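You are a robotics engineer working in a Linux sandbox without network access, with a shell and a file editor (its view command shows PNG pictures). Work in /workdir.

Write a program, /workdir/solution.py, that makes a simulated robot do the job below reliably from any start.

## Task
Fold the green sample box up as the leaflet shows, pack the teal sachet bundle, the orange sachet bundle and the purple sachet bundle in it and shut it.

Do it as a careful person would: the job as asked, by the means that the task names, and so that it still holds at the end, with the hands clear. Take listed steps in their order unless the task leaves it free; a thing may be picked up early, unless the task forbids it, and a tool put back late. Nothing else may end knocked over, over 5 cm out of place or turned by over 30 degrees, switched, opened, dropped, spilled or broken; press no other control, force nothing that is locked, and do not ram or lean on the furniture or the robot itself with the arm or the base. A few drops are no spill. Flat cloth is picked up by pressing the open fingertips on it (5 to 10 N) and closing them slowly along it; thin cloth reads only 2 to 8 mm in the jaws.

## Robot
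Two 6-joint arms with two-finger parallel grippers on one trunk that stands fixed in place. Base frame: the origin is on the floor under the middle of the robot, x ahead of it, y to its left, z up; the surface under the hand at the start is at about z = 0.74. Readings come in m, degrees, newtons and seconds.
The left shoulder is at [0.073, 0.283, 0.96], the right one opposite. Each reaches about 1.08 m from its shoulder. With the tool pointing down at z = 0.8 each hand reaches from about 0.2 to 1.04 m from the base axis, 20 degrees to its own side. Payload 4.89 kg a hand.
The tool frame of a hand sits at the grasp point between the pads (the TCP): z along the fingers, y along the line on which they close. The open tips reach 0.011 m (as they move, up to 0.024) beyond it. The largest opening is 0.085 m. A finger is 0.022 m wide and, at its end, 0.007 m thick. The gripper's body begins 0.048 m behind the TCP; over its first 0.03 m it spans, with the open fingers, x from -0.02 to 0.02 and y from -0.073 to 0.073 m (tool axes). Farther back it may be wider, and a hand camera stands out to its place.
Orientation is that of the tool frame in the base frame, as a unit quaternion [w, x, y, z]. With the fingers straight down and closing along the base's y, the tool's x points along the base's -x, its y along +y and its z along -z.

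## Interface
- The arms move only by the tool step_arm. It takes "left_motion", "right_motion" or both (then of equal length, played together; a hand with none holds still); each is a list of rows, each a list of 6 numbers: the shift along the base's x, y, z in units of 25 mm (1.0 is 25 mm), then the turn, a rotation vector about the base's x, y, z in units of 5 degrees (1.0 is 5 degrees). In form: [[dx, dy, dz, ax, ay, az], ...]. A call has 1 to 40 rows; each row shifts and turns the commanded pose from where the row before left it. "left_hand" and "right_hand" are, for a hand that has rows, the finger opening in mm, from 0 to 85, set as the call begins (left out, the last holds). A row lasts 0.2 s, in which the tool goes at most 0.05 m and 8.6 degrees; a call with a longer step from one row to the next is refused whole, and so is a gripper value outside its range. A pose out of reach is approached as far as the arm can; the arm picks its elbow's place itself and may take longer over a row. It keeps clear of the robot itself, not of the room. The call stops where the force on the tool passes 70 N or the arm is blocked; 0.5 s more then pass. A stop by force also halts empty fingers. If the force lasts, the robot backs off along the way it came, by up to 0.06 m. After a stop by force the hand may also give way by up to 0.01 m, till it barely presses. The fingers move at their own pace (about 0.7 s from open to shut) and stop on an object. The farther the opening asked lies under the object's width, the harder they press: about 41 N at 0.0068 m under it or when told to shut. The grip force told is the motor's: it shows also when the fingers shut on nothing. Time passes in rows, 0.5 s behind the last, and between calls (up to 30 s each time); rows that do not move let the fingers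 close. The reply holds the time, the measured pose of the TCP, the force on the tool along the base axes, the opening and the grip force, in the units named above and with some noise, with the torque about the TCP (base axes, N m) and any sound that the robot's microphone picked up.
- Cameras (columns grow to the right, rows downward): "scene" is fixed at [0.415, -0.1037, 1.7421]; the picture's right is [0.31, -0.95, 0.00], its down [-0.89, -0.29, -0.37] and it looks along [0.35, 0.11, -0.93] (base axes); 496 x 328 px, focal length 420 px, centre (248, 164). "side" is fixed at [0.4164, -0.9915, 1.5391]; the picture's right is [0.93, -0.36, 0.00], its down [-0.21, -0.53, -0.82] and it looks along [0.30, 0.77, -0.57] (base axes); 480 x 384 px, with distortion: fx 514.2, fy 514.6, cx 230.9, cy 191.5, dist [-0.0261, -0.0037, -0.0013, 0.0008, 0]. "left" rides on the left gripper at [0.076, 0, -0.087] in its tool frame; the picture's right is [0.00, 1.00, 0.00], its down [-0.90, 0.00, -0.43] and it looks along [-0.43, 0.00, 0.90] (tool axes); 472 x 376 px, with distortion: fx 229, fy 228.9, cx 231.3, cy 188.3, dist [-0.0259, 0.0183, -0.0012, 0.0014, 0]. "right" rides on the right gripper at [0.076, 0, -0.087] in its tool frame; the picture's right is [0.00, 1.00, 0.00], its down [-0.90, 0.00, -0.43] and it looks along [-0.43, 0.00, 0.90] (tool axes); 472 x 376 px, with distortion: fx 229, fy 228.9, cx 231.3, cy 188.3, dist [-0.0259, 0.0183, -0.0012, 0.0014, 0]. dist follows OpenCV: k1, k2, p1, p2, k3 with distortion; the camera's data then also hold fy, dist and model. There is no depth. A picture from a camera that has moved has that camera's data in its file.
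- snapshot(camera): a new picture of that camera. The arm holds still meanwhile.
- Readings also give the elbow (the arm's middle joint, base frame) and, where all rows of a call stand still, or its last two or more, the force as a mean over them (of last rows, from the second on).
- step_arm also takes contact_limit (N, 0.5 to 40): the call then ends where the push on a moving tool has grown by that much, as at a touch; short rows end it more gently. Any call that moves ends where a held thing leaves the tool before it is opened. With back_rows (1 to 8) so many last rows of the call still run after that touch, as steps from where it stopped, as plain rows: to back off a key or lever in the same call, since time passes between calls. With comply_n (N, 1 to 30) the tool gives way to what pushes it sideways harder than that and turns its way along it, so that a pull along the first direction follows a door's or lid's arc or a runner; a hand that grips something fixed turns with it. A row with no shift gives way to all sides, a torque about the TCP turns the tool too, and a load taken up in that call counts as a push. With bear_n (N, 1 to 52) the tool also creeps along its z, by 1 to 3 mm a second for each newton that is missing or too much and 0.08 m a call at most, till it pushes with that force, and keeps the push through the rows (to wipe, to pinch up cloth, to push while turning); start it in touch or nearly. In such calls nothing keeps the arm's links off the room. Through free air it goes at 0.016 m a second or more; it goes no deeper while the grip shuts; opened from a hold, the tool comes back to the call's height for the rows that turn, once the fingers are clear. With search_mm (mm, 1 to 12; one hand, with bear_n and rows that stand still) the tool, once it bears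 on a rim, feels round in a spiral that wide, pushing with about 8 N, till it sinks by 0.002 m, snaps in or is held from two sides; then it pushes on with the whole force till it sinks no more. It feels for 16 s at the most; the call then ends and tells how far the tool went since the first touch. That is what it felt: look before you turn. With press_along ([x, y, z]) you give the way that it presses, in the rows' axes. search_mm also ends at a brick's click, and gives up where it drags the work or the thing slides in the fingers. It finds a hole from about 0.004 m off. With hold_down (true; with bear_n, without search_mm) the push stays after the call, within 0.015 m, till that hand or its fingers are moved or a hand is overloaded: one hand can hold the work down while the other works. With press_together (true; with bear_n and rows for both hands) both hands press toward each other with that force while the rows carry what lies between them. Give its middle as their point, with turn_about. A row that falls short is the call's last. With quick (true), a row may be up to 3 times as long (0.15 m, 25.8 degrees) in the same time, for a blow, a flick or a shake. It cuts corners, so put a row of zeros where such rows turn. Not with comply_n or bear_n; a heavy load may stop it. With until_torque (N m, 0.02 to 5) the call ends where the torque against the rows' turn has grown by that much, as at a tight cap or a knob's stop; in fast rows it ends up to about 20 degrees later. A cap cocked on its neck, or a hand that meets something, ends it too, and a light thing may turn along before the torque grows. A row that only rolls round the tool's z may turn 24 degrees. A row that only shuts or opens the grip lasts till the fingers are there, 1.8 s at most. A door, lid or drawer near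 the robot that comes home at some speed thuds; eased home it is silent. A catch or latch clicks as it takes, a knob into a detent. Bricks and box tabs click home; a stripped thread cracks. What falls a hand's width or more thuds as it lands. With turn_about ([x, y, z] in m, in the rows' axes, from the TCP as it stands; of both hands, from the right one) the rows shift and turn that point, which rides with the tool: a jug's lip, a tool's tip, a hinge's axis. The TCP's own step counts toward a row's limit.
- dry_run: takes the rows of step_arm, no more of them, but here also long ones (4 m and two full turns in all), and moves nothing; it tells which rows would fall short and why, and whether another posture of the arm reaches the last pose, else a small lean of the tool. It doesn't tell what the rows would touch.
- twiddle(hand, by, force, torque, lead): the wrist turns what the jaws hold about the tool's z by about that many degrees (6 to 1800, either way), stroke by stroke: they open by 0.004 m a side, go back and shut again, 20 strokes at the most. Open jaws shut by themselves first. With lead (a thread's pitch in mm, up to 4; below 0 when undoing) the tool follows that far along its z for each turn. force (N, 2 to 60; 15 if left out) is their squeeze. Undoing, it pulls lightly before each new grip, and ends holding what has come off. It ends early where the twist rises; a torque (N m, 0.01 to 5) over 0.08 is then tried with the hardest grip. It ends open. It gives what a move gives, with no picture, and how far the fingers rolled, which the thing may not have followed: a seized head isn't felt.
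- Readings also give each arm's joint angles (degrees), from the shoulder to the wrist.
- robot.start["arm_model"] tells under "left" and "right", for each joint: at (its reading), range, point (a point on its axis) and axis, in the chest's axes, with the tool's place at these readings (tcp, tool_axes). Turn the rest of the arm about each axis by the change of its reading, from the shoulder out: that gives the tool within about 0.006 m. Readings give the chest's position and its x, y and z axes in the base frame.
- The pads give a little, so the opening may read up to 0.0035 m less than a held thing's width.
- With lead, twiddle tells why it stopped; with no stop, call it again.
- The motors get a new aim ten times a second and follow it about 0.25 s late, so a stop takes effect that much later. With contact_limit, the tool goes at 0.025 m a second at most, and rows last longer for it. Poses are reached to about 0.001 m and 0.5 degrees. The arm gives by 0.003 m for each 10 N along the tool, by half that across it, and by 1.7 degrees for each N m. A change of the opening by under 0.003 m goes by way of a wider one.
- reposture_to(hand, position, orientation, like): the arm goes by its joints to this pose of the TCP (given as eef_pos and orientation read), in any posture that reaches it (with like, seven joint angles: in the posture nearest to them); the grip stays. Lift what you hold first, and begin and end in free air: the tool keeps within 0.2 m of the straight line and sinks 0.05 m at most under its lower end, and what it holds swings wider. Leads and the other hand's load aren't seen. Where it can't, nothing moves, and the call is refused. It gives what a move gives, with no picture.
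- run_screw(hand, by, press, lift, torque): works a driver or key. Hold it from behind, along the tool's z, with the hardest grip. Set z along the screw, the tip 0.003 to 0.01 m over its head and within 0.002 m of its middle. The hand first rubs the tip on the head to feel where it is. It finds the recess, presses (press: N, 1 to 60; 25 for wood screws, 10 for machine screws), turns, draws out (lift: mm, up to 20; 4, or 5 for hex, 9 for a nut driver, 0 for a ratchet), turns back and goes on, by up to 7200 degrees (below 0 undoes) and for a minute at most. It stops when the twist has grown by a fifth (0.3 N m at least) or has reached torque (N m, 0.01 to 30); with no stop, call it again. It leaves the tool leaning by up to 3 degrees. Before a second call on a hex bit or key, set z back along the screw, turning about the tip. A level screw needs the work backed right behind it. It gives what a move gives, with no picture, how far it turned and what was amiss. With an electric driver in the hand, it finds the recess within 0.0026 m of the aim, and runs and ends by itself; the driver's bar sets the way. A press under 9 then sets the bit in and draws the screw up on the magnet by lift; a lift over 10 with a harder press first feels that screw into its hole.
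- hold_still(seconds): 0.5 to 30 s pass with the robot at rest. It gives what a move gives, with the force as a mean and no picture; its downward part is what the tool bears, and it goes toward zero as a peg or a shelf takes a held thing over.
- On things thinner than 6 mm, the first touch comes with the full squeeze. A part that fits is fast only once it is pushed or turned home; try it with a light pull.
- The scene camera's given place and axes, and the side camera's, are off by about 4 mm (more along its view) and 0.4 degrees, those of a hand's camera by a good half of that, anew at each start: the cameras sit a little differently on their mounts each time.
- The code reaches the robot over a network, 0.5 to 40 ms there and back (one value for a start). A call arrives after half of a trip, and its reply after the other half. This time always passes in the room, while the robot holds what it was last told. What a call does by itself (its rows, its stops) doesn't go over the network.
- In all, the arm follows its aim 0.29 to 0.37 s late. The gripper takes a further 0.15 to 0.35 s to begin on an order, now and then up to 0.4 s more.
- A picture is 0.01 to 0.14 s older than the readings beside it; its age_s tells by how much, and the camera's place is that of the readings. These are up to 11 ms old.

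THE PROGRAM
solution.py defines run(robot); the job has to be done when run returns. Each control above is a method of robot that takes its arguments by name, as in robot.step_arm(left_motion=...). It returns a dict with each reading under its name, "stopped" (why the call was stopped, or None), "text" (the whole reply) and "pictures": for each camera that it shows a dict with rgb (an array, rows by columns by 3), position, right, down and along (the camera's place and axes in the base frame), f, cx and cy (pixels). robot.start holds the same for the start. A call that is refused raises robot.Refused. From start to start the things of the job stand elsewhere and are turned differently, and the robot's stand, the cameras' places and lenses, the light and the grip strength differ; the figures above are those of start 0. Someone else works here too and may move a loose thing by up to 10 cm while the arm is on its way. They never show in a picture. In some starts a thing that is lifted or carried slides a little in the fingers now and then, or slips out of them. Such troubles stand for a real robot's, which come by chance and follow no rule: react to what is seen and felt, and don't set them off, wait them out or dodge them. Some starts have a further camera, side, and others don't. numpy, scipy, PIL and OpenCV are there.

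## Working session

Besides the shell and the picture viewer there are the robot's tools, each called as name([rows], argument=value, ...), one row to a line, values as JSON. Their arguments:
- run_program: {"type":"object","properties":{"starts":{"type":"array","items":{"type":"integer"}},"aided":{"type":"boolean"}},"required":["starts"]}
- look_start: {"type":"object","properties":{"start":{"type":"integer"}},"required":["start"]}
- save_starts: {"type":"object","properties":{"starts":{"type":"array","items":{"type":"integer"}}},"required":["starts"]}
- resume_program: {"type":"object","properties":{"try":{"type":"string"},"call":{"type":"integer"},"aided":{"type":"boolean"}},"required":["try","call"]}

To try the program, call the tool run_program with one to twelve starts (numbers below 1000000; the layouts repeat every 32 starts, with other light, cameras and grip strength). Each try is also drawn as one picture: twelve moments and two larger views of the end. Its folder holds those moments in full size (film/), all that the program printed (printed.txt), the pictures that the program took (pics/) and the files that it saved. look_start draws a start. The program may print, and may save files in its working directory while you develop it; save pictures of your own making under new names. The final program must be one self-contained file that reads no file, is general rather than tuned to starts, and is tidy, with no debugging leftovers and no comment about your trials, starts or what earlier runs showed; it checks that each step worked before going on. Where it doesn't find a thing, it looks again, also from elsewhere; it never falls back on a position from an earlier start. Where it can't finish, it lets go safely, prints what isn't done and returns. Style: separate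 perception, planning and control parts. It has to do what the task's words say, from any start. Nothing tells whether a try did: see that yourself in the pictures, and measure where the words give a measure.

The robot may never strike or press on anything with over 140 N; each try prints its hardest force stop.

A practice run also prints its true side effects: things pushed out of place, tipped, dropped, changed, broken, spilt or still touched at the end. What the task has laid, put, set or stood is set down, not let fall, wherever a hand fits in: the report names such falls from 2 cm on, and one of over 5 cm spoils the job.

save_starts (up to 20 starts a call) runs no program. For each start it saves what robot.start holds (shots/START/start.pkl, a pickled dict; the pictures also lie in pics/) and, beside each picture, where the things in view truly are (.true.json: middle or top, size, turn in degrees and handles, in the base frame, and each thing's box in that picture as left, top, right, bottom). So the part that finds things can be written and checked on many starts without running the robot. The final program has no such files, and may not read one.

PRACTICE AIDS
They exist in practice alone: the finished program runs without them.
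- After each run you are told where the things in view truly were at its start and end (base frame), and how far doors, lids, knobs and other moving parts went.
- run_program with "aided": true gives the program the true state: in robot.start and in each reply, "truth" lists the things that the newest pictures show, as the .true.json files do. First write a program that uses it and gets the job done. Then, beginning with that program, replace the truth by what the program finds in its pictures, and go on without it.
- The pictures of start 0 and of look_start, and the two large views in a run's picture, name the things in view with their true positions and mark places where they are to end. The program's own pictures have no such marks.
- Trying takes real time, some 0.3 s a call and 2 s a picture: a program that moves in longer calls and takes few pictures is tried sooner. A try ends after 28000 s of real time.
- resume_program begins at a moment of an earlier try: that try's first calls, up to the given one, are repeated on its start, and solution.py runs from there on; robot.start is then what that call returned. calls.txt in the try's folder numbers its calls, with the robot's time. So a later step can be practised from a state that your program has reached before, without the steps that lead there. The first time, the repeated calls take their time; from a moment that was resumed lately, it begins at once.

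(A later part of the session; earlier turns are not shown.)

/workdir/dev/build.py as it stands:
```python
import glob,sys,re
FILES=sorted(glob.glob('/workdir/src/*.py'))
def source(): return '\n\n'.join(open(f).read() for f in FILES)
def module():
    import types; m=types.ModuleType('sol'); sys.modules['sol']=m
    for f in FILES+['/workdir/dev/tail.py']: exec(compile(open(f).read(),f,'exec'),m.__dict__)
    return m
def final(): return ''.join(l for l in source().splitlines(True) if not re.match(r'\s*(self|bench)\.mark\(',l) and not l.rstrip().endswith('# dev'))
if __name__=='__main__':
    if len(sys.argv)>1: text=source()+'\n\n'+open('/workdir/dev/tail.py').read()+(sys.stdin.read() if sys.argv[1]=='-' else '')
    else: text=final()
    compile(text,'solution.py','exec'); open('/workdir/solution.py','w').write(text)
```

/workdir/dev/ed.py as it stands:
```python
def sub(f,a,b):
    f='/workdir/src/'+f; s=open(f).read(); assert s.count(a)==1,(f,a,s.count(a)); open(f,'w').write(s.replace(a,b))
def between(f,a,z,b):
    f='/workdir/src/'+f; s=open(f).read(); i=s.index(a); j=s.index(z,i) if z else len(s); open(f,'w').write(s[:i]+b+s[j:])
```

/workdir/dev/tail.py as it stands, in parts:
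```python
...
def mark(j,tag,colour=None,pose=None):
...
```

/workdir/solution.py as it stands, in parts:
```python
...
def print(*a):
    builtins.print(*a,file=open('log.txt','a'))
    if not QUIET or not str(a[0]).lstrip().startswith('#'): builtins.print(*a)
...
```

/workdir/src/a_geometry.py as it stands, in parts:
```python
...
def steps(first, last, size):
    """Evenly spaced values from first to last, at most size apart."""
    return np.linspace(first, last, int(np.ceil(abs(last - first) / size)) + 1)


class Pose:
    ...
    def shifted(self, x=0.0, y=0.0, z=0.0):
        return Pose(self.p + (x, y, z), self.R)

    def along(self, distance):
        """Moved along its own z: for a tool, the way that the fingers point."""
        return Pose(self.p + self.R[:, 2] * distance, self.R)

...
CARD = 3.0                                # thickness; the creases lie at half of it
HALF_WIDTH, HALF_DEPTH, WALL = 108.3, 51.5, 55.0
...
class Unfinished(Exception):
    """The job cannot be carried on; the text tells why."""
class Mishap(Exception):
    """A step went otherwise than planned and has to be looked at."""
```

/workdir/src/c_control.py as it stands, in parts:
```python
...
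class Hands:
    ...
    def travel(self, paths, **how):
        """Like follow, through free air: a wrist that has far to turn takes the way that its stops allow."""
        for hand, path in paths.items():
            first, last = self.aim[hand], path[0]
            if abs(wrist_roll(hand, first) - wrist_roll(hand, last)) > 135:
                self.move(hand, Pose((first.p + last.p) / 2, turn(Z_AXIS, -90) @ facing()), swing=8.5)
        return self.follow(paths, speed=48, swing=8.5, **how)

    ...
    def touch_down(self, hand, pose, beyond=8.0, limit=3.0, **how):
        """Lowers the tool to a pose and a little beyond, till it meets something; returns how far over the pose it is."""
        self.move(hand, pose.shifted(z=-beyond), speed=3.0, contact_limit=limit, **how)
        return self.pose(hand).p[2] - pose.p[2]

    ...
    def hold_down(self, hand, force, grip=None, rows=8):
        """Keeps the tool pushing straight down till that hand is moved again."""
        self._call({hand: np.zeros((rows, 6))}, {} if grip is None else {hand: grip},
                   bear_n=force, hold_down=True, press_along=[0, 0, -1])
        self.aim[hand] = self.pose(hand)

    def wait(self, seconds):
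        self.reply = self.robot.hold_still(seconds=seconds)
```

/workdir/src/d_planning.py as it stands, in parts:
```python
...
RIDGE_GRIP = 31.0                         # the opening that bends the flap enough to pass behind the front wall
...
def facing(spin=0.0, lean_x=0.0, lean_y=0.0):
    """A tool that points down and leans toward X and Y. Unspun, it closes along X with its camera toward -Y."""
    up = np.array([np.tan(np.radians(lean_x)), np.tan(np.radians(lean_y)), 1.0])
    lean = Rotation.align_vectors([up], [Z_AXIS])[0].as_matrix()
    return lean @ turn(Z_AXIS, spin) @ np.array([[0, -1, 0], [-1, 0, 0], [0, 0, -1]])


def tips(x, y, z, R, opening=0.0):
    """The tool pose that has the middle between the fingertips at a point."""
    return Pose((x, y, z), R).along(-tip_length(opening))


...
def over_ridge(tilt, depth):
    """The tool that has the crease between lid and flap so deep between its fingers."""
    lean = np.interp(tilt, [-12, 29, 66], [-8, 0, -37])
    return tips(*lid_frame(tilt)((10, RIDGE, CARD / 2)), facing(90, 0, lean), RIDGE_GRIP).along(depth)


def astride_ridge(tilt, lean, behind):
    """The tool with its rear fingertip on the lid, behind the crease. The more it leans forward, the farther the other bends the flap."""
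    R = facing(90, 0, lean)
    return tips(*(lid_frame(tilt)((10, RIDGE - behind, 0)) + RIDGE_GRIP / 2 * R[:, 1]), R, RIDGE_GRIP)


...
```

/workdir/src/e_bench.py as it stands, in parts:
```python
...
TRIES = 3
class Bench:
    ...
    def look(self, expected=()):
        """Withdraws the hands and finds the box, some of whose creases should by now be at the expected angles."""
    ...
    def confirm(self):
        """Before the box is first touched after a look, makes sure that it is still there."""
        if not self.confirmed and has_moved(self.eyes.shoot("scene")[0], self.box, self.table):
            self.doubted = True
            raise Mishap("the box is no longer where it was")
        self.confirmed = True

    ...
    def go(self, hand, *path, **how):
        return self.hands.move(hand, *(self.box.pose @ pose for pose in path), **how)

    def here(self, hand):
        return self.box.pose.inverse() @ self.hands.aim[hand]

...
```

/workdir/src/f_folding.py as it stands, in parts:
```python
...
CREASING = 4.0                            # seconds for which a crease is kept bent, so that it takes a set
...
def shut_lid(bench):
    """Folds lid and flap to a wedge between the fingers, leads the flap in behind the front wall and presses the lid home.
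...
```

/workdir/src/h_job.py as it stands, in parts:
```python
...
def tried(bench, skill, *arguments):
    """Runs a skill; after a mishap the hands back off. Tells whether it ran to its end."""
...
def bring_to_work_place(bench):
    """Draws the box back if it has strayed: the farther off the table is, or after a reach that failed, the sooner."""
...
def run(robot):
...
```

```bash
cd /workdir && for s in 32 34 37 39 40 42 46 50 51 52 56 58; do echo "$s: $(grep -E ' (tipped|wedged|flap in|released|off) d' runs/062_start$s/log.txt | head -5 | sed -E 's/.*s (tipped|wedged|flap in|released|off) d.* lid=([0-9]+) flap=([0-9]+).*FR (\[[^]]*\]).*/\2,\3\4/' | tr -s ' ' | tr '\n' ' ')"; done; sed -n '353,358p' runs/062_start46/calls.txt | cut -c1-250; ls runs/062_start46/pics | tail -3; ls runs/062_start46/film
```

```text
32: 20,82[1.3 0.5 3.5] 37,116[ 0.6 -2.5 5.6] 64,117[ 0.4 -2.7 3.7] 80,96[1.6 1.2 2.6] 80,96[-0.5 0.3 0.6] 
34: 19,85[-0.5 0.1 2.7] 37,117[-0.3 -0.7 4. ] 64,118[-0.1 -4.6 3.9] 79,96[0.5 2. 2.7] 67,99[ 0.1 -0.5 0. ] 
37: 18,84[-0. -0.1 5.4] 39,116[-0.7 -4.8 6.9] 66,112[-1.4 -6.8 4. ] 70,95[ 1.9 -3.1 4.9] 56,68[ 0.7 -1.8 2.4] 
39: 22,83[1.5 0.6 3.3] 38,117[-1.3 -1.1 3.6] 64,118[-2.1 -2.8 2.7] 80,96[1.2 1.2 2. ] 79,96[-0.8 0.1 -0.7] 
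40: 18,82[ 0.2 -0.2 7.5] 40,121[ 0.7 -3.2 5.7] 66,121[-1.3 -5. 3.6] 73,98[ 0.7 -1.9 4. ] 57,71[ 0.2 -0.1 1. ] 
42: 17,87[0.7 1.1 3.3] 36,118[-0. 0.8 3.7] 62,120[-2.9 -1.3 3.8] 78,96[-0.5 2.8 2.5] 55,68[-0.2 0.5 -0.3] 
46: 19,83[0.4 0. 7.6] 40,125[ 0.7 -4.1 6.8] 68,123[-0.4 -5.7 3.8] 72,98[ 0.1 -0.8 3.3] 57,72[-0.8 1.4 0.8] 
50: 16,88[-0.4 -0.2 6.1] 39,123[ 2.9 -5.3 7.4] 67,121[-1. -6.9 3.8] 70,96[ 0.3 -1.5 4. ] 54,71[ 0.8 -1.7 2.6] 
51: 17,83[ 0.2 -0.7 7.3] 41,122[-0.7 -5.5 8.2] 68,119[-0.6 -6.4 4. ] 72,98[ 0.3 -1.2 3.1] 57,69[-0.6 0.3 0.9] 
52: 18,84[0.8 0.7 3.5] 37,118[-0.1 -2. 5.1] 63,120[ 2. -5.2 4.8] 79,96[0.5 2. 3.5] 56,69[0.5 0.6 0.5] 
56: 20,86[-0.1 0.5 4.1] 37,118[ 0.2 -0.7 4.3] 64,118[-1.1 -4.7 3.1] 80,96[1.7 1.1 3.9] 55,70[-0.6 1.3 1. ] 
58: 19,84[1.2 0.8 3.8] 38,115[-1.8 -0.8 2.9] 64,115[-3. -1.1 3.7] 80,96[-0.6 2.1 3.4] 79,96[-0.4 1. -0.3] 
353 698.0 s step_arm
354 701.5 s step_arm
355 703.6 s step_arm
356 705.3 s step_arm
357 707.7 s step_arm
358 709.0 s step_arm
426_left.png
427_right.json
427_right.png
00_0s.png
01_45s.png
02_106s.png
03_159s.png
04_258s.png
05_353s.png
06_488s.png
07_530s.png
08_587s.png
09_646s.png
10_736s.png
11_786s.png
```

```bash
cd /workdir && for s in 32 34 37 39 40 42 46 50 51 52 56 58; do grep LOOK runs/062_start$s/log.txt | tail -2 | grep -o 'err.* flap=[0-9]*/[0-9]*' | sed -E 's/ov[0-9.]+//' | tr -s ' ' | tr '\n' '|'; echo; done; python3 - <<'E'
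import sys; sys.path.insert(0,'dev')
from ed import *
between('f_folding.py','def shut_lid(bench):',None,'''def shut_lid(bench):
    """Folds lid and flap to a wedge between the fingers, leads the flap in behind the front wall and bends the lid down.

    Meanwhile the other hand holds the box down by a side wall, with its fingers clear of the wing.
    """
    hands, angles = bench.hands, bench.box.angles
    first = angles["lid"] + 1.55 * (angles["back"] - 90)
    on_wall = tips(-113.5, 0, WALL + 1.5, facing(-90, -15), 60)
    tipping = [over_ridge(max(tilt, first), depth) for tilt, depth in ((first, -55), (first, -25), (5, -11), (15, -3), (25, 4))]
    wedged = [astride_ridge(tilt, 29 - tilt, 30) for tilt in steps(np.clip(first, 34, 66), 68, 2)]
    freed = [astride_ridge(68 + 9 * part, -39 + 45 * part, 30 - 7 * part) for part in steps(0, 1, 0.12)]
    lowered = [astride_ridge(tilt, 6, 23) for tilt in steps(77, 93, 2)]
    hands.travel({"left": [bench.box.pose @ on_wall.along(-60).shifted(x=-40)], "right": [bench.box.pose @ tipping[0]]},
                 grips={"left": 60, "right": RIDGE_GRIP})
    bench.confirm()
    bench.go("left", on_wall.along(-20).shifted(x=-5), on_wall.shifted(z=8), speed=15)
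    if abs(hands.touch_down("left", bench.box.pose @ on_wall)) > 5:
        raise Mishap("the fingers did not get down on the side wall")
    hands.hold_down("left", 25)
    bench.go("right", *tipping, speed=6)
    bench.mark("tipped")
    bench.go("right", *wedged[:5], speed=6)
    bench.mark("wedged")
    bench.go("right", *wedged[4:])
    bench.mark("flap in")
    bench.go("right", *freed)
    bench.mark("released")
    bench.go("right", *lowered, contact_limit=12)
    hands.wait(CREASING)
    bench.mark("lowered")
    bench.go("right", bench.here("right").shifted(y=-3, z=45), speed=8)
    bench.mark("off")
    bench.go("left", on_wall.along(-20), on_wall.along(-80).shifted(x=-60), speed=20)


def press_lid(bench):
    """Presses the lid, whose flap is already behind the front wall, home till a light touch finds that it stays there."""
    level = tips(10, -28, WALL + CARD, facing(90))
    bench.go("right", level.shifted(z=70), grip=0)
    bench.confirm()
    bench.go("right", level.shifted(z=35), speed=12)
    for _ in range(TRIES):
        ajar = bench.hands.touch_down("right", bench.box.pose @ level, limit=2)
        bench.mark(f"ajar {ajar:.1f}")
        bench.hands.touch_down("right", bench.box.pose @ level, beyond=6, limit=6)
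        bench.hands.wait(CREASING)
        bench.mark(f"down {bench.here('right').p[2] - level.p[2]:.1f}")
        bench.go("right", level.shifted(z=35), speed=8)
        if ajar < 1:
            return
    raise Mishap("the lid does not stay down")
''')
between('h_job.py','''    for _ in range(TRIES):
        angles = bench.box.angles
        if angles["lid"] < 20''','def run(robot)','''    for _ in range(2 * TRIES):
        tucked = bench.box.angles["lid"] > 66 and bench.box.angles["flap"] > 75
        if bench.box.angles["lid"] < 20:
            bring_to_work_place(bench)
        finished = tried(bench, press_lid if tucked else shut_lid) and tucked
        bench.look({"lid": 92, "flap": 90})
        if finished and bench.box.angles["lid"] > 84 and bench.box.angles["flap"] > 75:
            return
    raise Unfinished("the lid does not stay shut")


''')
E
tail -42 src/h_job.py
```

```text
err[ 1.2 -1.6] 0.0 lid=-10/-6 flap=58/59|err[1.4 0.9] 0.0 lid=90/91? flap=87/88|
err[0.4 2.2] 0.4 lid=52/48 flap=53/55|err[-0.7 -0.2] 0.1 lid=92/93? flap=90/87|
err[0.5 1.5] 0.3 lid=41/40 flap=67/67|err[-0.2 2.2] 0.3 lid=93/91? flap=90/88|
err[ 0.6 -1. ] 0.0 lid=-10/-5 flap=58/58|err[0.2 1.5] 0.4 lid=84/91? flap=91/88|
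err[0.1 1.9] 0.3 lid=53/48 flap=53/56|err[-1.2 0.9] -0.0 lid=93/91? flap=90/88|
err[0.2 1.1] 0.0 lid=54/49 flap=51/53|err[-0.1 -0.1] 0.1 lid=93/91? flap=90/88|
err[-0.3 0.3] 0.2 lid=55/49 flap=54/57|err[ 0.3 -0. ] 0.3 lid=93/92? flap=90/88|
err[-0.6 0.5] 0.4 lid=41/39 flap=71/71|err[-2.2 0.7] 0.1 lid=93/91? flap=90/88|
err[-1.1 1.6] 0.2 lid=55/50 flap=52/55|err[-0.9 -1.9] 0.1 lid=92/95? flap=88/84|
err[0.1 1.8] 0.3 lid=54/49 flap=52/55|err[-0.2 -1.6] 0.3 lid=94/94? flap=90/84|
err[0.4 3.7] -0.2 lid=54/50 flap=52/55|err[0.4 1.4] 0.6 lid=91/91? flap=89/88|
err[ 0.1 -0.1] -0.0 lid=-12/-7 flap=60/60|err[0.1 2.1] 0.2 lid=92/91? flap=90/88|

def clear_walls(bench):
    """Leaves room between the bundles and the walls for the lid's wings and flap."""
    for _ in range(2 * TRIES):
        corners = {colour: footprint(bench, colour) for colour in COLOURS}
        stray = [colour for colour, points in corners.items() if np.abs(points[:, 0]).max() > 91 or points[:, 1].min() < -43]
        if not stray:
            return
        if not tried(bench, draw_in, stray[0]):
            bench.look()
    raise Unfinished("the bundles leave no room for the lid's wings")


def shut_box(bench):
    clear_walls(bench)
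    bench.look()
    for hand in ("left", "right"):
        fold(bench, fold_wing, (hand,), {f"{hand} wing": 85}, share=0.85)
    fold(bench, fold_flap, (), {"flap": 57, "lid": -9}, share=0.6)
    for _ in range(2 * TRIES):
        tucked = bench.box.angles["lid"] > 66 and bench.box.angles["flap"] > 75
        if bench.box.angles["lid"] < 20:
            bring_to_work_place(bench)
        finished = tried(bench, press_lid if tucked else shut_lid) and tucked
        bench.look({"lid": 92, "flap": 90})
        if finished and bench.box.angles["lid"] > 84 and bench.box.angles["flap"] > 75:
            return
    raise Unfinished("the lid does not stay shut")


def run(robot):
    bench = Bench(robot)
    stages = {"finding the things": Bench.survey, "folding the box": fold_tray, "packing the bundles": pack_bundles, "shutting the box": shut_box}
    for number, stage in enumerate(stages.values()):
        try:
            stage(bench)
        except (Unfinished, Mishap, robot.Refused) as trouble:
            print(f"Not done: {', '.join(list(stages)[number:])} ({trouble})")
            with suppress(Mishap, robot.Refused):
                bench.back_off()
            return
    print("The box is folded, packed and shut.")
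```

```bash
cd /workdir && python3 - <<'E'
import sys; sys.path.insert(0,'dev')
from ed import *
sub('h_job.py','bench.box.angles["lid"] > 84','bench.box.angles["lid"] > 80')
E
python3 dev/build.py && wc solution.py && (python3 -m pyflakes solution.py 2>&1 | head); python3 - <<'E'
import ast,re,collections
s=open('/workdir/solution.py').read(); t=ast.parse(s)
words=collections.Counter(re.findall(r'\w+',s))
for n in ast.walk(t):
    if isinstance(n,(ast.FunctionDef,ast.ClassDef)) and words[n.name]<2: print('unused',n.name)
for n in t.body:
    if isinstance(n,ast.Assign):
        for x in ast.walk(n.targets[0]):
            if isinstance(x,ast.Name) and words[x.id]<2: print('unused',x.id)
for f in ast.walk(t):
    if isinstance(f,ast.FunctionDef):
        st={x.id for x in ast.walk(f) if isinstance(x,ast.Name) and isinstance(x.ctx,ast.Store)}|{a.arg for a in f.args.args}
        ld={x.id for x in ast.walk(f) if isinstance(x,ast.Name) and isinstance(x.ctx,ast.Load)}
        if st-ld-{'_','self'}: print(f.name,st-ld)
print(max(map(len,s.splitlines())),sum(len(l)>130 for l in s.splitlines()))
print([l for l in s.splitlines() if re.search(r'mark\(|truth|# dev|open\(|pickle|start \d',l)])
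E
grep -n "#" solution.py | grep -v "=====" | cut -c1-150
```

```text
 1613  8946 76089 solution.py
python3.13: No module named pyflakes
unused run
unused __matmul__
unused __call__
unused locate
unused Y_AXIS
146 15
[]
19:# Geometry
23:SIDE = {"left": -1, "right": 1}          # sign of X on that side of the box
90:# The things of the job
94:CARD = 3.0                                # thickness; the creases lie at half of it
99:CAMERA_PLACE = np.array([76.0, 0.0, -87.0])   # of a hand camera, in the tool frame
105:    pivot: tuple                          # a point of its crease on the flat blank
106:    axis: tuple                           # folding up is positive about it
107:    outline: list                         # convex
184:# Perception
189:CELL = 4.0                                # of the maps of the table
491:# Control
617:# Planning: tool poses in the box frame
620:RIDGE = PANELS["flap"].pivot[1]           # Y of the flap's crease on the flat blank
621:RIDGE_GRIP = 31.0                         # the opening that bends the flap enough to pass behind the front wall
731:VIEWS = {                                 # the right camera's place, and its tool's spin and leans
748:# Planning: sliding the blank and moving the bundles, in the base frame
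751:BUNDLE_ROOM = 60.0                        # from a bundle's middle to whatever moves past it
752:HOVER = 70.0                              # of a hand over its grasp, when it looks
815:    pockets: dict                         # by hand
816:    overhang: float                       # how far a finger gets beyond the table's edge
880:    seat: Pose                            # under the bundle's middle, turned so that the jaws close along its X
881:    tool: Pose                            # in the frame of the seat
943:# The bench: what is known of the things on it, and moves in the box frame
953:        self.bundles = {}                 # poses by colour
954:        self.locked = set()               # creases that cannot move any more
1066:# Skills: the box
1069:CREASING = 4.0                            # seconds for which a crease is kept bent, so that it takes a set
1338:# Skills: the bundles
1341:CARRY = 32.0                              # of a bundle over the table: just clear of the others
1342:SLOTS = {"teal": -44.0, "orange": 44.0}   # X of the first two; nearer the side walls there is no room for the hand
1473:# The job
```

```bash
cd /workdir; ls; wc -l src/*; cat dev/build.py; cat dev/ed.py
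```

```text
__pycache__
dev
exp.py
lib0.py
log.txt
pics
runs
shots
solution.py
src
start0
  180 src/a_geometry.py
  305 src/b_perception.py
  125 src/c_control.py
  324 src/d_planning.py
  124 src/e_bench.py
  300 src/f_folding.py
  137 src/g_packing.py
  142 src/h_job.py
 1637 total
import glob,sys,re
FILES=sorted(glob.glob('/workdir/src/*.py'))
def source(): return '\n\n'.join(open(f).read() for f in FILES)
def module():
    import types; m=types.ModuleType('sol'); sys.modules['sol']=m
    for f in FILES+['/workdir/dev/tail.py']: exec(compile(open(f).read(),f,'exec'),m.__dict__)
    return m
def final(): return ''.join(l for l in source().splitlines(True) if not re.match(r'\s*(self|bench)\.mark\(',l) and not l.rstrip().endswith('# dev'))
if __name__=='__main__':
    if len(sys.argv)>1: text=source()+'\n\n'+open('/workdir/dev/tail.py').read()+(sys.stdin.read() if sys.argv[1]=='-' else '')
    else: text=final()
    compile(text,'solution.py','exec'); open('/workdir/solution.py','w').write(text)
def sub(f,a,b):
    f='/workdir/src/'+f; s=open(f).read(); assert s.count(a)==1,(f,a,s.count(a)); open(f,'w').write(s.replace(a,b))
def between(f,a,z,b):
    f='/workdir/src/'+f; s=open(f).read(); i=s.index(a); j=s.index(z,i) if z else len(s); open(f,'w').write(s[:i]+b+s[j:])
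```

```bash
cd /workdir; cat src/a_geometry.py src/b_perception.py
```

```text
"""Fold the green sample box, pack the three sachet bundles in it and shut it.

Lengths are in millimetres and angles in degrees; only Hands and Picture see the robot's own units.
The box frame has its origin on the table under the middle of the box's floor, X along the long
side, Y toward the lid and Z up.
"""
import re
from contextlib import suppress
from dataclasses import dataclass, field
from itertools import product

import cv2
import numpy as np
from scipy.optimize import least_squares
from scipy.spatial import cKDTree
from scipy.spatial.transform import Rotation

# ======================================================================================
# Geometry
# ======================================================================================

X_AXIS, Y_AXIS, Z_AXIS = np.eye(3)
SIDE = {"left": -1, "right": 1}          # sign of X on that side of the box
OTHER = {"left": "right", "right": "left"}


def turn(axis, degrees):
    return cv2.Rodrigues(np.asarray(axis, float) * np.radians(degrees))[0]


def sin(degrees):
    return np.sin(np.radians(degrees))


def cos(degrees):
    return np.cos(np.radians(degrees))


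def wrap(degrees, period=360.0):
    return (degrees + period / 2) % period - period / 2


def steps(first, last, size):
    """Evenly spaced values from first to last, at most size apart."""
    return np.linspace(first, last, int(np.ceil(abs(last - first) / size)) + 1)


class Pose:
    """A rigid placement: position p and rotation matrix R."""

    def __init__(self, p=(0, 0, 0), R=np.eye(3)):
        self.p, self.R = np.array(p, float), np.array(R, float)

    def __matmul__(self, other):
        return Pose(self.p + self.R @ other.p, self.R @ other.R)

    def __call__(self, points):
        return np.asarray(points, float) @ self.R.T + self.p

    def inverse(self):
        return Pose(-self.R.T @ self.p, self.R.T)

    def shifted(self, x=0.0, y=0.0, z=0.0):
        return Pose(self.p + (x, y, z), self.R)

    def along(self, distance):
        """Moved along its own z: for a tool, the way that the fingers point."""
        return Pose(self.p + self.R[:, 2] * distance, self.R)

    @property
    def yaw(self):
        return np.degrees(np.arctan2(self.R[1, 0], self.R[0, 0]))


def lying(x, y, z, yaw):
    return Pose((x, y, z), turn(Z_AXIS, yaw))


def raised(points, z):
    return np.c_[points, np.full(len(points), z)]


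def about(point, axis, degrees):
    """The motion that turns things about a line."""
    R = turn(axis, degrees)
    return Pose(np.asarray(point, float) - R @ point, R)


# ======================================================================================
# The things of the job
# ======================================================================================

TABLE_Z = 740.0
CARD = 3.0                                # thickness; the creases lie at half of it
HALF_WIDTH, HALF_DEPTH, WALL = 108.3, 51.5, 55.0
EAR_X, WING_X, LID_LENGTH = 105.0, 97.0, 99.6
COLOURS = ("teal", "orange", "purple")
BUNDLE = np.array([69.0, 52.0, 22.0])
CAMERA_PLACE = np.array([76.0, 0.0, -87.0])   # of a hand camera, in the tool frame


@dataclass
class Panel:
    parent: str
    pivot: tuple                          # a point of its crease on the flat blank
    axis: tuple                           # folding up is positive about it
    outline: list                         # convex

    def rim(self, spacing):
        """Points along the outline on the flat blank, and the outward direction at each."""
        corners, points, outward = np.array(self.outline, float), [], []
        for first, last in zip(corners, np.roll(corners, -1, axis=0)):
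            length = np.linalg.norm(last - first)
            count = max(1, round(length / spacing))
            normal = (last - first)[::-1] * (1, -1) / length
            points += [first + (last - first) * (k + 0.5) / count for k in range(count)]
            outward += [normal * np.sign(normal @ (first - corners.mean(axis=0)))] * count
        return np.array(points), np.array(outward)


def rectangle(x0, x1, y0, y1):
    return [(x0, y0), (x1, y0), (x1, y1), (x0, y1)]


def blank_panels():
    """The panels of the blank, each after its parent."""
    top = HALF_DEPTH + WALL
    panels = {
        "floor": Panel("", (0, 0), (1, 0), rectangle(-HALF_WIDTH, HALF_WIDTH, -HALF_DEPTH, HALF_DEPTH)),
        "front": Panel("floor", (0, -HALF_DEPTH), (-1, 0), rectangle(-EAR_X, EAR_X, -top, -HALF_DEPTH)),
        "back": Panel("floor", (0, HALF_DEPTH), (1, 0), rectangle(-EAR_X, EAR_X, HALF_DEPTH, top)),
        "lid": Panel("back", (0, top), (1, 0), rectangle(-WING_X, WING_X, top, top + LID_LENGTH)),
        "flap": Panel("lid", (0, top + LID_LENGTH), (1, 0),
                      [(-93, 206.1), (93, 206.1), (93, 236), (87, 250), (73, 256), (-73, 256), (-87, 250), (-93, 236)]),
    }
    for side, s in SIDE.items():
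        def add(name, parent, x, outline):
            panels[f"{side} {name}"] = Panel(parent, (s * x, 0), (0, -s), [(s * u, v) for u, v in outline])

        for wall, t in (("front", -1), ("back", 1)):
            add(f"{wall} ear", wall, EAR_X, [(105, t * 55), (152.5, t * 55), (152.5, t * 89.3), (127, t * 104), (105, t * 104)])
        add("outer", "floor", HALF_WIDTH, rectangle(HALF_WIDTH, 163.4, -52.5, 52.5))
        add("top", f"{side} outer", 163.4, rectangle(163.4, 170, -48.5, 48.5))
        add("inner", f"{side} top", 170, [(170, -48.5), (224, -46), (224, 46), (170, 48.5)])
        add("wing", "lid", WING_X, [(97, 109), (112, 114), (125, 126), (135, 139), (144, 152), (144, 185), (97, 200)])
    return panels


PANELS = blank_panels()
CREASES = [name for name in PANELS if name != "floor"]


def side_creases(side):
    return [f"{side} {part}" for part in ("outer", "top", "inner")]


@dataclass
class Box:
    """Where the box is and how far each crease is folded."""
    pose: Pose
    angles: dict = field(default_factory=lambda: dict.fromkeys(CREASES, 0.0))

    def placements(self):
        """For each panel, the motion from its place on the flat blank to where it is now."""
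        placed = {"floor": self.pose}
        for name in CREASES:
            panel = PANELS[name]
            placed[name] = placed[panel.parent] @ about((*panel.pivot, CARD / 2), (*panel.axis, 0), self.angles[name])
        return placed

    def with_angles(self, angles):
        return Box(self.pose, {**self.angles, **angles})


class Unfinished(Exception):
    """The job cannot be carried on; the text tells why."""


class Mishap(Exception):
    """A step went otherwise than planned and has to be looked at."""
# ======================================================================================
# Perception
# ======================================================================================

HUES = {"green": (120, 172), "teal": (172, 202), "orange": (5, 42), "purple": (232, 290)}
CAMERAS = ("scene", "left", "right")
CELL = 4.0                                # of the maps of the table
MAP_X, MAP_Y = np.arange(420, 1300, CELL), np.arange(-680, 680, CELL)
MAP_POINTS = np.stack([*np.meshgrid(MAP_X, MAP_Y, indexing="ij"), np.full((len(MAP_X), len(MAP_Y)), TABLE_Z)], axis=-1)
RIMS = {name: panel.rim(5.0) for name, panel in PANELS.items()}


def cell_of(points):
    """Column and row of points in the maps of the table."""
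    return (np.asarray(points)[..., 1::-1] - (MAP_Y[0], MAP_X[0])) / CELL


def sample(image, pixels):
    """The image's values at (column, row) pairs, which form a 2D array; zero outside it."""
    return cv2.remap(image.astype(np.float32), pixels.astype(np.float32), None, cv2.INTER_LINEAR)


def disc(radius):
    return cv2.getStructuringElement(cv2.MORPH_ELLIPSE, (2 * radius + 1,) * 2)


def grown(mask, radius):
    return cv2.dilate(mask.astype(np.uint8), disc(radius)) > 0


def shrunk(mask, radius):
    return ~grown(~mask, radius)


def filled(polygons, shape):
    mask = np.zeros(shape[:2], np.uint8)
    for polygon in polygons:
        cv2.fillConvexPoly(mask, np.round(np.clip(polygon, -5000, 5000) * 8).astype(np.int32), 1, shift=3)
    return mask > 0


def faces(box, eye):
    """For each panel its placement and the height on the flat blank of the face that is turned to the eye."""
    return {name: (placed, CARD * (placed.inverse()(eye)[2] > CARD / 2)) for name, placed in box.placements().items()}


def face_corners(box, eye):
    return [placed(raised(PANELS[name].outline, z)) for name, (placed, z) in faces(box, eye).items()]


class Picture:
    """A camera picture without distortion, with colours that are scaled to make the table white."""

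    def __init__(self, name, data, mount):
        self.name = name
        self.K = np.array([[data["f"], 0, data["cx"]], [0, data.get("fy", data["f"]), data["cy"]], [0, 0, 1]])
        axes = Rotation.from_matrix(np.c_[data["right"], data["down"], data["along"]]).as_matrix()
        self.camera = Pose(np.array(data["position"]) * 1000, axes) @ mount
        rgb = cv2.undistort(np.asarray(data["rgb"], np.float32), self.K, np.array(data.get("dist", [0.0] * 5), float))
        self.rgb = rgb / self._table_colour(rgb)
        self.hue, self.saturation, self.value = cv2.split(cv2.cvtColor(self.rgb, cv2.COLOR_RGB2HSV))
        self.green = self.coloured("green")
        blocking = [shrunk((self.value < 0.24) & ~self.green, 3)] + [shrunk(self.coloured(colour), 2) for colour in COLOURS]
        self.hidden = grown(np.any(blocking, axis=0), 7) & ~self.green

    def _table_colour(self, rgb):
        seen = self.from_above(rgb)[(MAP_X > 680) & (MAP_X < 1000)].reshape(-1, 3)
        plain = seen[(seen.min(axis=1) > 70) & (seen.min(axis=1) > 0.62 * seen.max(axis=1))]
        return np.median(plain if len(plain) > 50 else rgb.reshape(-1, 3), axis=0).astype(np.float32) + 1

    def coloured(self, colour):
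        low, high = HUES[colour]
        return (self.hue > low) & (self.hue < high) & (self.saturation > 0.3) & (self.saturation * self.value > 0.06)

    def bare_table(self):
        return (self.saturation < 0.13) & (self.rgb[..., 2] < 1.1 * self.rgb[..., 0]) & (self.value > 0.5)

    def project(self, points, mount=Pose()):
        seen = (self.camera @ mount).inverse()(points) @ self.K.T
        return seen[..., :2] / np.maximum(seen[..., 2:], 1.0)

    def locate(self, pixels, z):
        """The points at a height that are seen at these pixels."""
        rays = raised(pixels, 1.0) @ np.linalg.inv(self.K).T @ self.camera.R.T
        return self.camera.p + rays * (z - self.camera.p[2]) / np.minimum(rays[:, 2:], -1e-3)

    def from_above(self, image, height=0.0):
        return sample(image, self.project(MAP_POINTS + (0, 0, height)))

    def evidence(self):
        """Positive where the box is seen, negative where something else is, zero where the view is blocked."""
        return np.where(self.hidden, 0.0, np.where(self.green, 1.0, -1.0))

    def silhouette(self, box):
        return filled([self.project(corners) for corners in face_corners(box, self.camera.p)], self.rgb.shape)

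    def contour_matches(self, box, reach):
        """Pairs points on the outline of a supposed box with the nearby places where the green ends.

        Returns their panels, their places on the flat blank, the pixels found and the outline's normals.
        """
        panels, flat, pixels, normals = [], [], [], []
        for name, (placed, z) in faces(box, self.camera.p).items():
            points, outward = RIMS[name]
            at, out, on = (self.project(placed(raised(points + shift, z))) for shift in (0, outward, outward[:, ::-1] * (1, -1)))
            normal = (on - at)[:, ::-1] * (1, -1)
            normal *= np.sign(np.sum(normal * (out - at), axis=1, keepdims=True)) / (np.linalg.norm(normal, axis=1, keepdims=True) + 1e-9)
            panels += [name] * len(points)
            flat.append(raised(points, z))
            pixels.append(at)
            normals.append(normal)
        panels, flat, pixels, normals = np.array(panels), np.vstack(flat), np.vstack(pixels), np.vstack(normals)

        def across(image, offsets):
            return sample(image, pixels[:, None] + np.asarray(offsets)[..., None] * normals[:, None])

        drawn = across(self.silhouette(box), [-2, 2, 4, reach + 2]) > 0.5
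        offsets = np.arange(-reach, reach + 0.1, 0.5)
        greenness = self.rgb[..., 1] - self.rgb[..., 0]
        fall = across(greenness, offsets - 1) - across(greenness, offsets + 1)
        fall *= (across(self.green, offsets - 2) > 0.5) & (across(~self.green & ~self.hidden, offsets + 2.5) > 0.5)
        found = offsets[np.argmax(fall * (1 - 0.4 * np.abs(offsets) / reach), axis=1)][:, None]
        fine = found + np.arange(-2, 2.1, 0.5)
        slope = np.maximum(across(greenness, fine - 0.5) - across(greenness, fine + 0.5), 0) ** 2 + 1e-9
        found = np.sum(slope * fine, axis=1) / np.sum(slope, axis=1)
        good = drawn[:, 0] & ~drawn[:, 1:].any(axis=1) & (fall.max(axis=1) > 0.06)
        return panels[good], flat[good], (pixels + found[:, None] * normals)[good], normals[good]


def search_box(pictures, box, yaws):
    """The box, with its creases as they are, at the place and at that of the yaws which the pictures bear out best."""
    views = [(picture.camera.p, picture.from_above(picture.evidence())) for picture in pictures]
    half, best = 90, (-np.inf, None)
    for yaw in yaws:
        turned = Box(lying(*box.pose.p, yaw), box.angles)
        score = 0
        for eye, evidence in views:
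            shadows = [eye + (corners - eye) * (eye[2] - TABLE_Z) / (eye[2] - corners[:, 2:]) for corners in face_corners(turned, eye)]
            stamp = filled([cell_of(shadow) - cell_of(box.pose.p) + half for shadow in shadows], (2 * half + 1,) * 2)
            score = score + cv2.filter2D(evidence, -1, stamp.astype(np.float32), borderType=cv2.BORDER_CONSTANT)
        if score.max() > best[0]:
            best = score.max(), lying(*MAP_POINTS[np.unravel_index(score.argmax(), score.shape)], yaw)
    return Box(best[1], box.angles)


def fit_box(pictures, box, creases=(), cameras=(), reaches=(12, 7, 4, 3)):
    """Adjusts the box's place, some of its creases and the mounts of some cameras till its outline fits the pictures.

    Returns the box and, by camera, the correction of its mount.
    """
    spread = np.array([100.0, 100.0, 30.0] + [3.0] * len(creases) + [1.0, 1.0, 1.0, 0.12, 0.12, 0.12] * len(cameras))

    def changed(change):
        bends, shifts = change[3:3 + len(creases)], change[3 + len(creases):].reshape(-1, 6)
        moved = Box(lying(*(box.pose.p + (*change[:2], 0)), box.pose.yaw + change[2]), box.angles)
        return (moved.with_angles({name: box.angles[name] + bend for name, bend in zip(creases, bends)}),
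                {name: Pose(shift[:3], turn(shift[3:], 1)) for name, shift in zip(cameras, shifts)})

    def misses(change, matches):
        supposed, mounts = changed(change)
        placed, parts = supposed.placements(), [change / spread]
        for picture, (panels, flat, pixels, normals) in zip(pictures, matches):
            points = np.empty_like(flat)
            for name in set(panels):
                points[panels == name] = placed[name](flat[panels == name])
            miss = np.sum((picture.project(points, mounts.get(picture.name, Pose())) - pixels) * normals, axis=1)
            parts.append(miss / (1 + (miss / tolerance) ** 2) ** 0.4)
        return np.concatenate(parts)

    change = np.zeros(len(spread))
    for reach in reaches:
        tolerance = reach / 4
        matches = [picture.contour_matches(changed(change)[0], reach) for picture in pictures]
        change = least_squares(misses, change, args=(matches,), max_nfev=8, diff_step=None, x_scale="jac").x
    return changed(change)


def agreement(pictures, box):
    """Pixels in which the pictures bear a supposed box out, less those in which they speak against it."""
    return sum(picture.evidence()[picture.silhouette(box)].sum() for picture in pictures)


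class Table:
    """The table's near edge, and how far each place on it is from its other edges and from fixed things."""

    def __init__(self, pictures, box, bundles):
        rises = [np.diff(picture.from_above(picture.value), axis=0) *
                 (picture.from_above(grown(picture.green | picture.hidden, 4))[1:] == 0) *
                 (picture.from_above(np.ones_like(picture.value))[:-1] == 1) for picture in pictures]
        rise = np.clip(rises, -0.15, 0.15)[..., np.abs(MAP_Y) < 450].sum(axis=(0, 2))
        self.edge = MAP_X[np.argmax(rise[MAP_X[1:] < 850])] + CELL / 2

        votes = sum(picture.from_above(np.where(picture.hidden, 0, np.where(picture.bare_table(), 1.0, -0.6)))
                    for picture in pictures)
        loose = filled([cell_of(corners) for corners in face_corners(box, box.pose.p)], votes.shape)
        for pose in bundles.values():
            loose |= np.linalg.norm(MAP_POINTS - pose.p, axis=-1) < 70
        free = (votes > 0) | grown(loose, 2) | (MAP_POINTS[..., 0] < self.edge + 20)
        free = grown(shrunk(grown(free, 2), 12), 10)
        _, regions = cv2.connectedComponents(free.astype(np.uint8))
        self.room = cv2.distanceTransform((regions == regions[0, 0]).astype(np.uint8), cv2.DIST_L2, 5) * CELL

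    def clearance(self, points):
        column, row = np.moveaxis(np.round(cell_of(points)).astype(int), -1, 0)
        return self.room[np.clip(row, 0, len(MAP_X) - 1), np.clip(column, 0, len(MAP_Y) - 1)]


def spot_bundle(pictures, colour):
    """Roughly where the pictures show a patch of a bundle's size and colour on the table or the box, or None."""
    patch, ring = disc(7).astype(np.float32), (disc(24) - np.pad(disc(17), 7)).astype(np.float32)
    scores = []
    for picture in pictures:
        def share(mask, kernel):
            return cv2.filter2D(picture.from_above(mask, BUNDLE[2]), -1, kernel / kernel.sum(), borderType=cv2.BORDER_CONSTANT)

        coloured = picture.coloured(colour)
        scores.append(np.maximum(share(coloured, patch) - 4 * share(coloured, ring), 0) *
                      share(picture.bare_table() | picture.green, ring) ** 2)
    best = np.unravel_index(np.sum(scores, axis=0).argmax(), scores[0].shape)
    return MAP_POINTS[best] if max(score[best] for score in scores) > 0.1 else None


def fit_bundle(picture, colour, near, floor=0.0):
    """The pose of a bundle that lies flat near a point, and how well the picture fits that, from 0 to 1."""
    span = np.arange(-100.0, 101.0)
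    points = np.stack([*np.meshgrid(span, span, indexing="ij"), np.zeros((len(span),) * 2)], axis=-1)
    top = points + (*near[:2], TABLE_Z + floor + BUNDLE[2])
    chroma = sample(picture.coloured(colour) * picture.saturation * picture.value, picture.project(top))

    def best_of(yaws):
        results = []
        for yaw in yaws:
            along, across = np.abs(np.moveaxis(points[45:-45, 45:-45] @ turn(Z_AXIS, yaw), -1, 0)[:2])
            printed = np.clip(np.min([BUNDLE[0] / 2 - 1.5 - along, BUNDLE[1] / 2 - 1.5 - across, along - 7], axis=0), 0, 1)
            score = cv2.matchTemplate(chroma, printed.astype(np.float32), cv2.TM_CCORR) / np.linalg.norm(printed)
            row, column = np.unravel_index(score.argmax(), score.shape)
            seen = np.linalg.norm(chroma[row:row + len(printed), column:column + len(printed)])
            results.append((score.max(), score.max() / (seen + 1e-6), lying(*top[row + 55, column + 55, :2], TABLE_Z + floor, yaw)))
        return max(results, key=lambda result: result[0])

    rough = best_of(range(0, 180, 6))[2].yaw
    _, quality, pose = best_of(rough + np.arange(-4, 5))
    return pose, quality


def overlap(pictures, box):
    """How alike the green in the pictures and a supposed box are, from 0 to 1."""
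    common = either = 0
    for picture in pictures:
        drawn = picture.silhouette(box)
        common += np.sum(drawn & picture.green)
        either += np.sum(drawn & ~picture.hidden | grown(drawn, 15) & picture.green)
    return common / max(either, 1)


def has_moved(picture, box, table):
    """Whether a picture shows green over the table where a supposed box is not."""
    stray = picture.from_above(picture.green & (picture.value > 0.3) & ~grown(picture.silhouette(box), 4)) > 0.5
    return np.sum(shrunk(stray, 1) & (table.room > 10)) * CELL ** 2 > 800


class Eyes:
    """Takes pictures and keeps the corrections of the hand cameras' mounts."""

    def __init__(self, robot):
        self.robot = robot
        self.mounts = {}

    def shoot(self, *cameras):
        return [Picture(name, self.robot.snapshot(camera=name)["pictures"][name], self.mounts.get(name, Pose()))
                for name in cameras]

    def calibrate(self, pictures, blank):
        """Corrects the mounts, and the pictures, from several views of the flat blank; returns the blank."""
        blank, self.mounts = fit_box(pictures, blank, cameras=CAMERAS, reaches=(7, 4, 3))
        for picture in pictures:
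            picture.camera = picture.camera @ self.mounts[picture.name]
        return blank


def find_blank(pictures):
    """The flat blank, wherever it lies, or None."""
    blank = fit_box(pictures, search_box(pictures, Box(lying(800, 0, TABLE_Z, 0)), range(0, 360, 6)))[0]
    return blank if overlap(pictures, blank) > 0.7 else None


def likely_angles(name):
    return range(-50 if "ear" in name or name == "flap" else 0, 91 if name == "lid" else 121, 10)


def find_box(pictures, expected, bent, doubtful):
    """The box as the pictures show it, or None. Bent creases are measured; doubtful ones may be at any angle."""
    def merit(supposed):
        return agreement(pictures, supposed)

    box = fit_box(pictures, expected, bent)[0]
    if overlap(pictures, box) < 0.85:
        found = search_box(pictures, expected, expected.pose.yaw + np.arange(-48, 49, 6))
        box = max(box, fit_box(pictures, found, bent)[0], key=merit)
    for name in 2 * list(doubtful):
        names = [name] + [child for child in doubtful if name == "lid" == PANELS[child].parent]
        other = max((box.with_angles(dict(zip(names, angles))) for angles in product(*map(likely_angles, names))), key=merit)
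        if merit(other) > merit(box) + 100:
            box = fit_box(pictures, other, bent)[0]
    return box if overlap(pictures, box) > 0.6 else None
```

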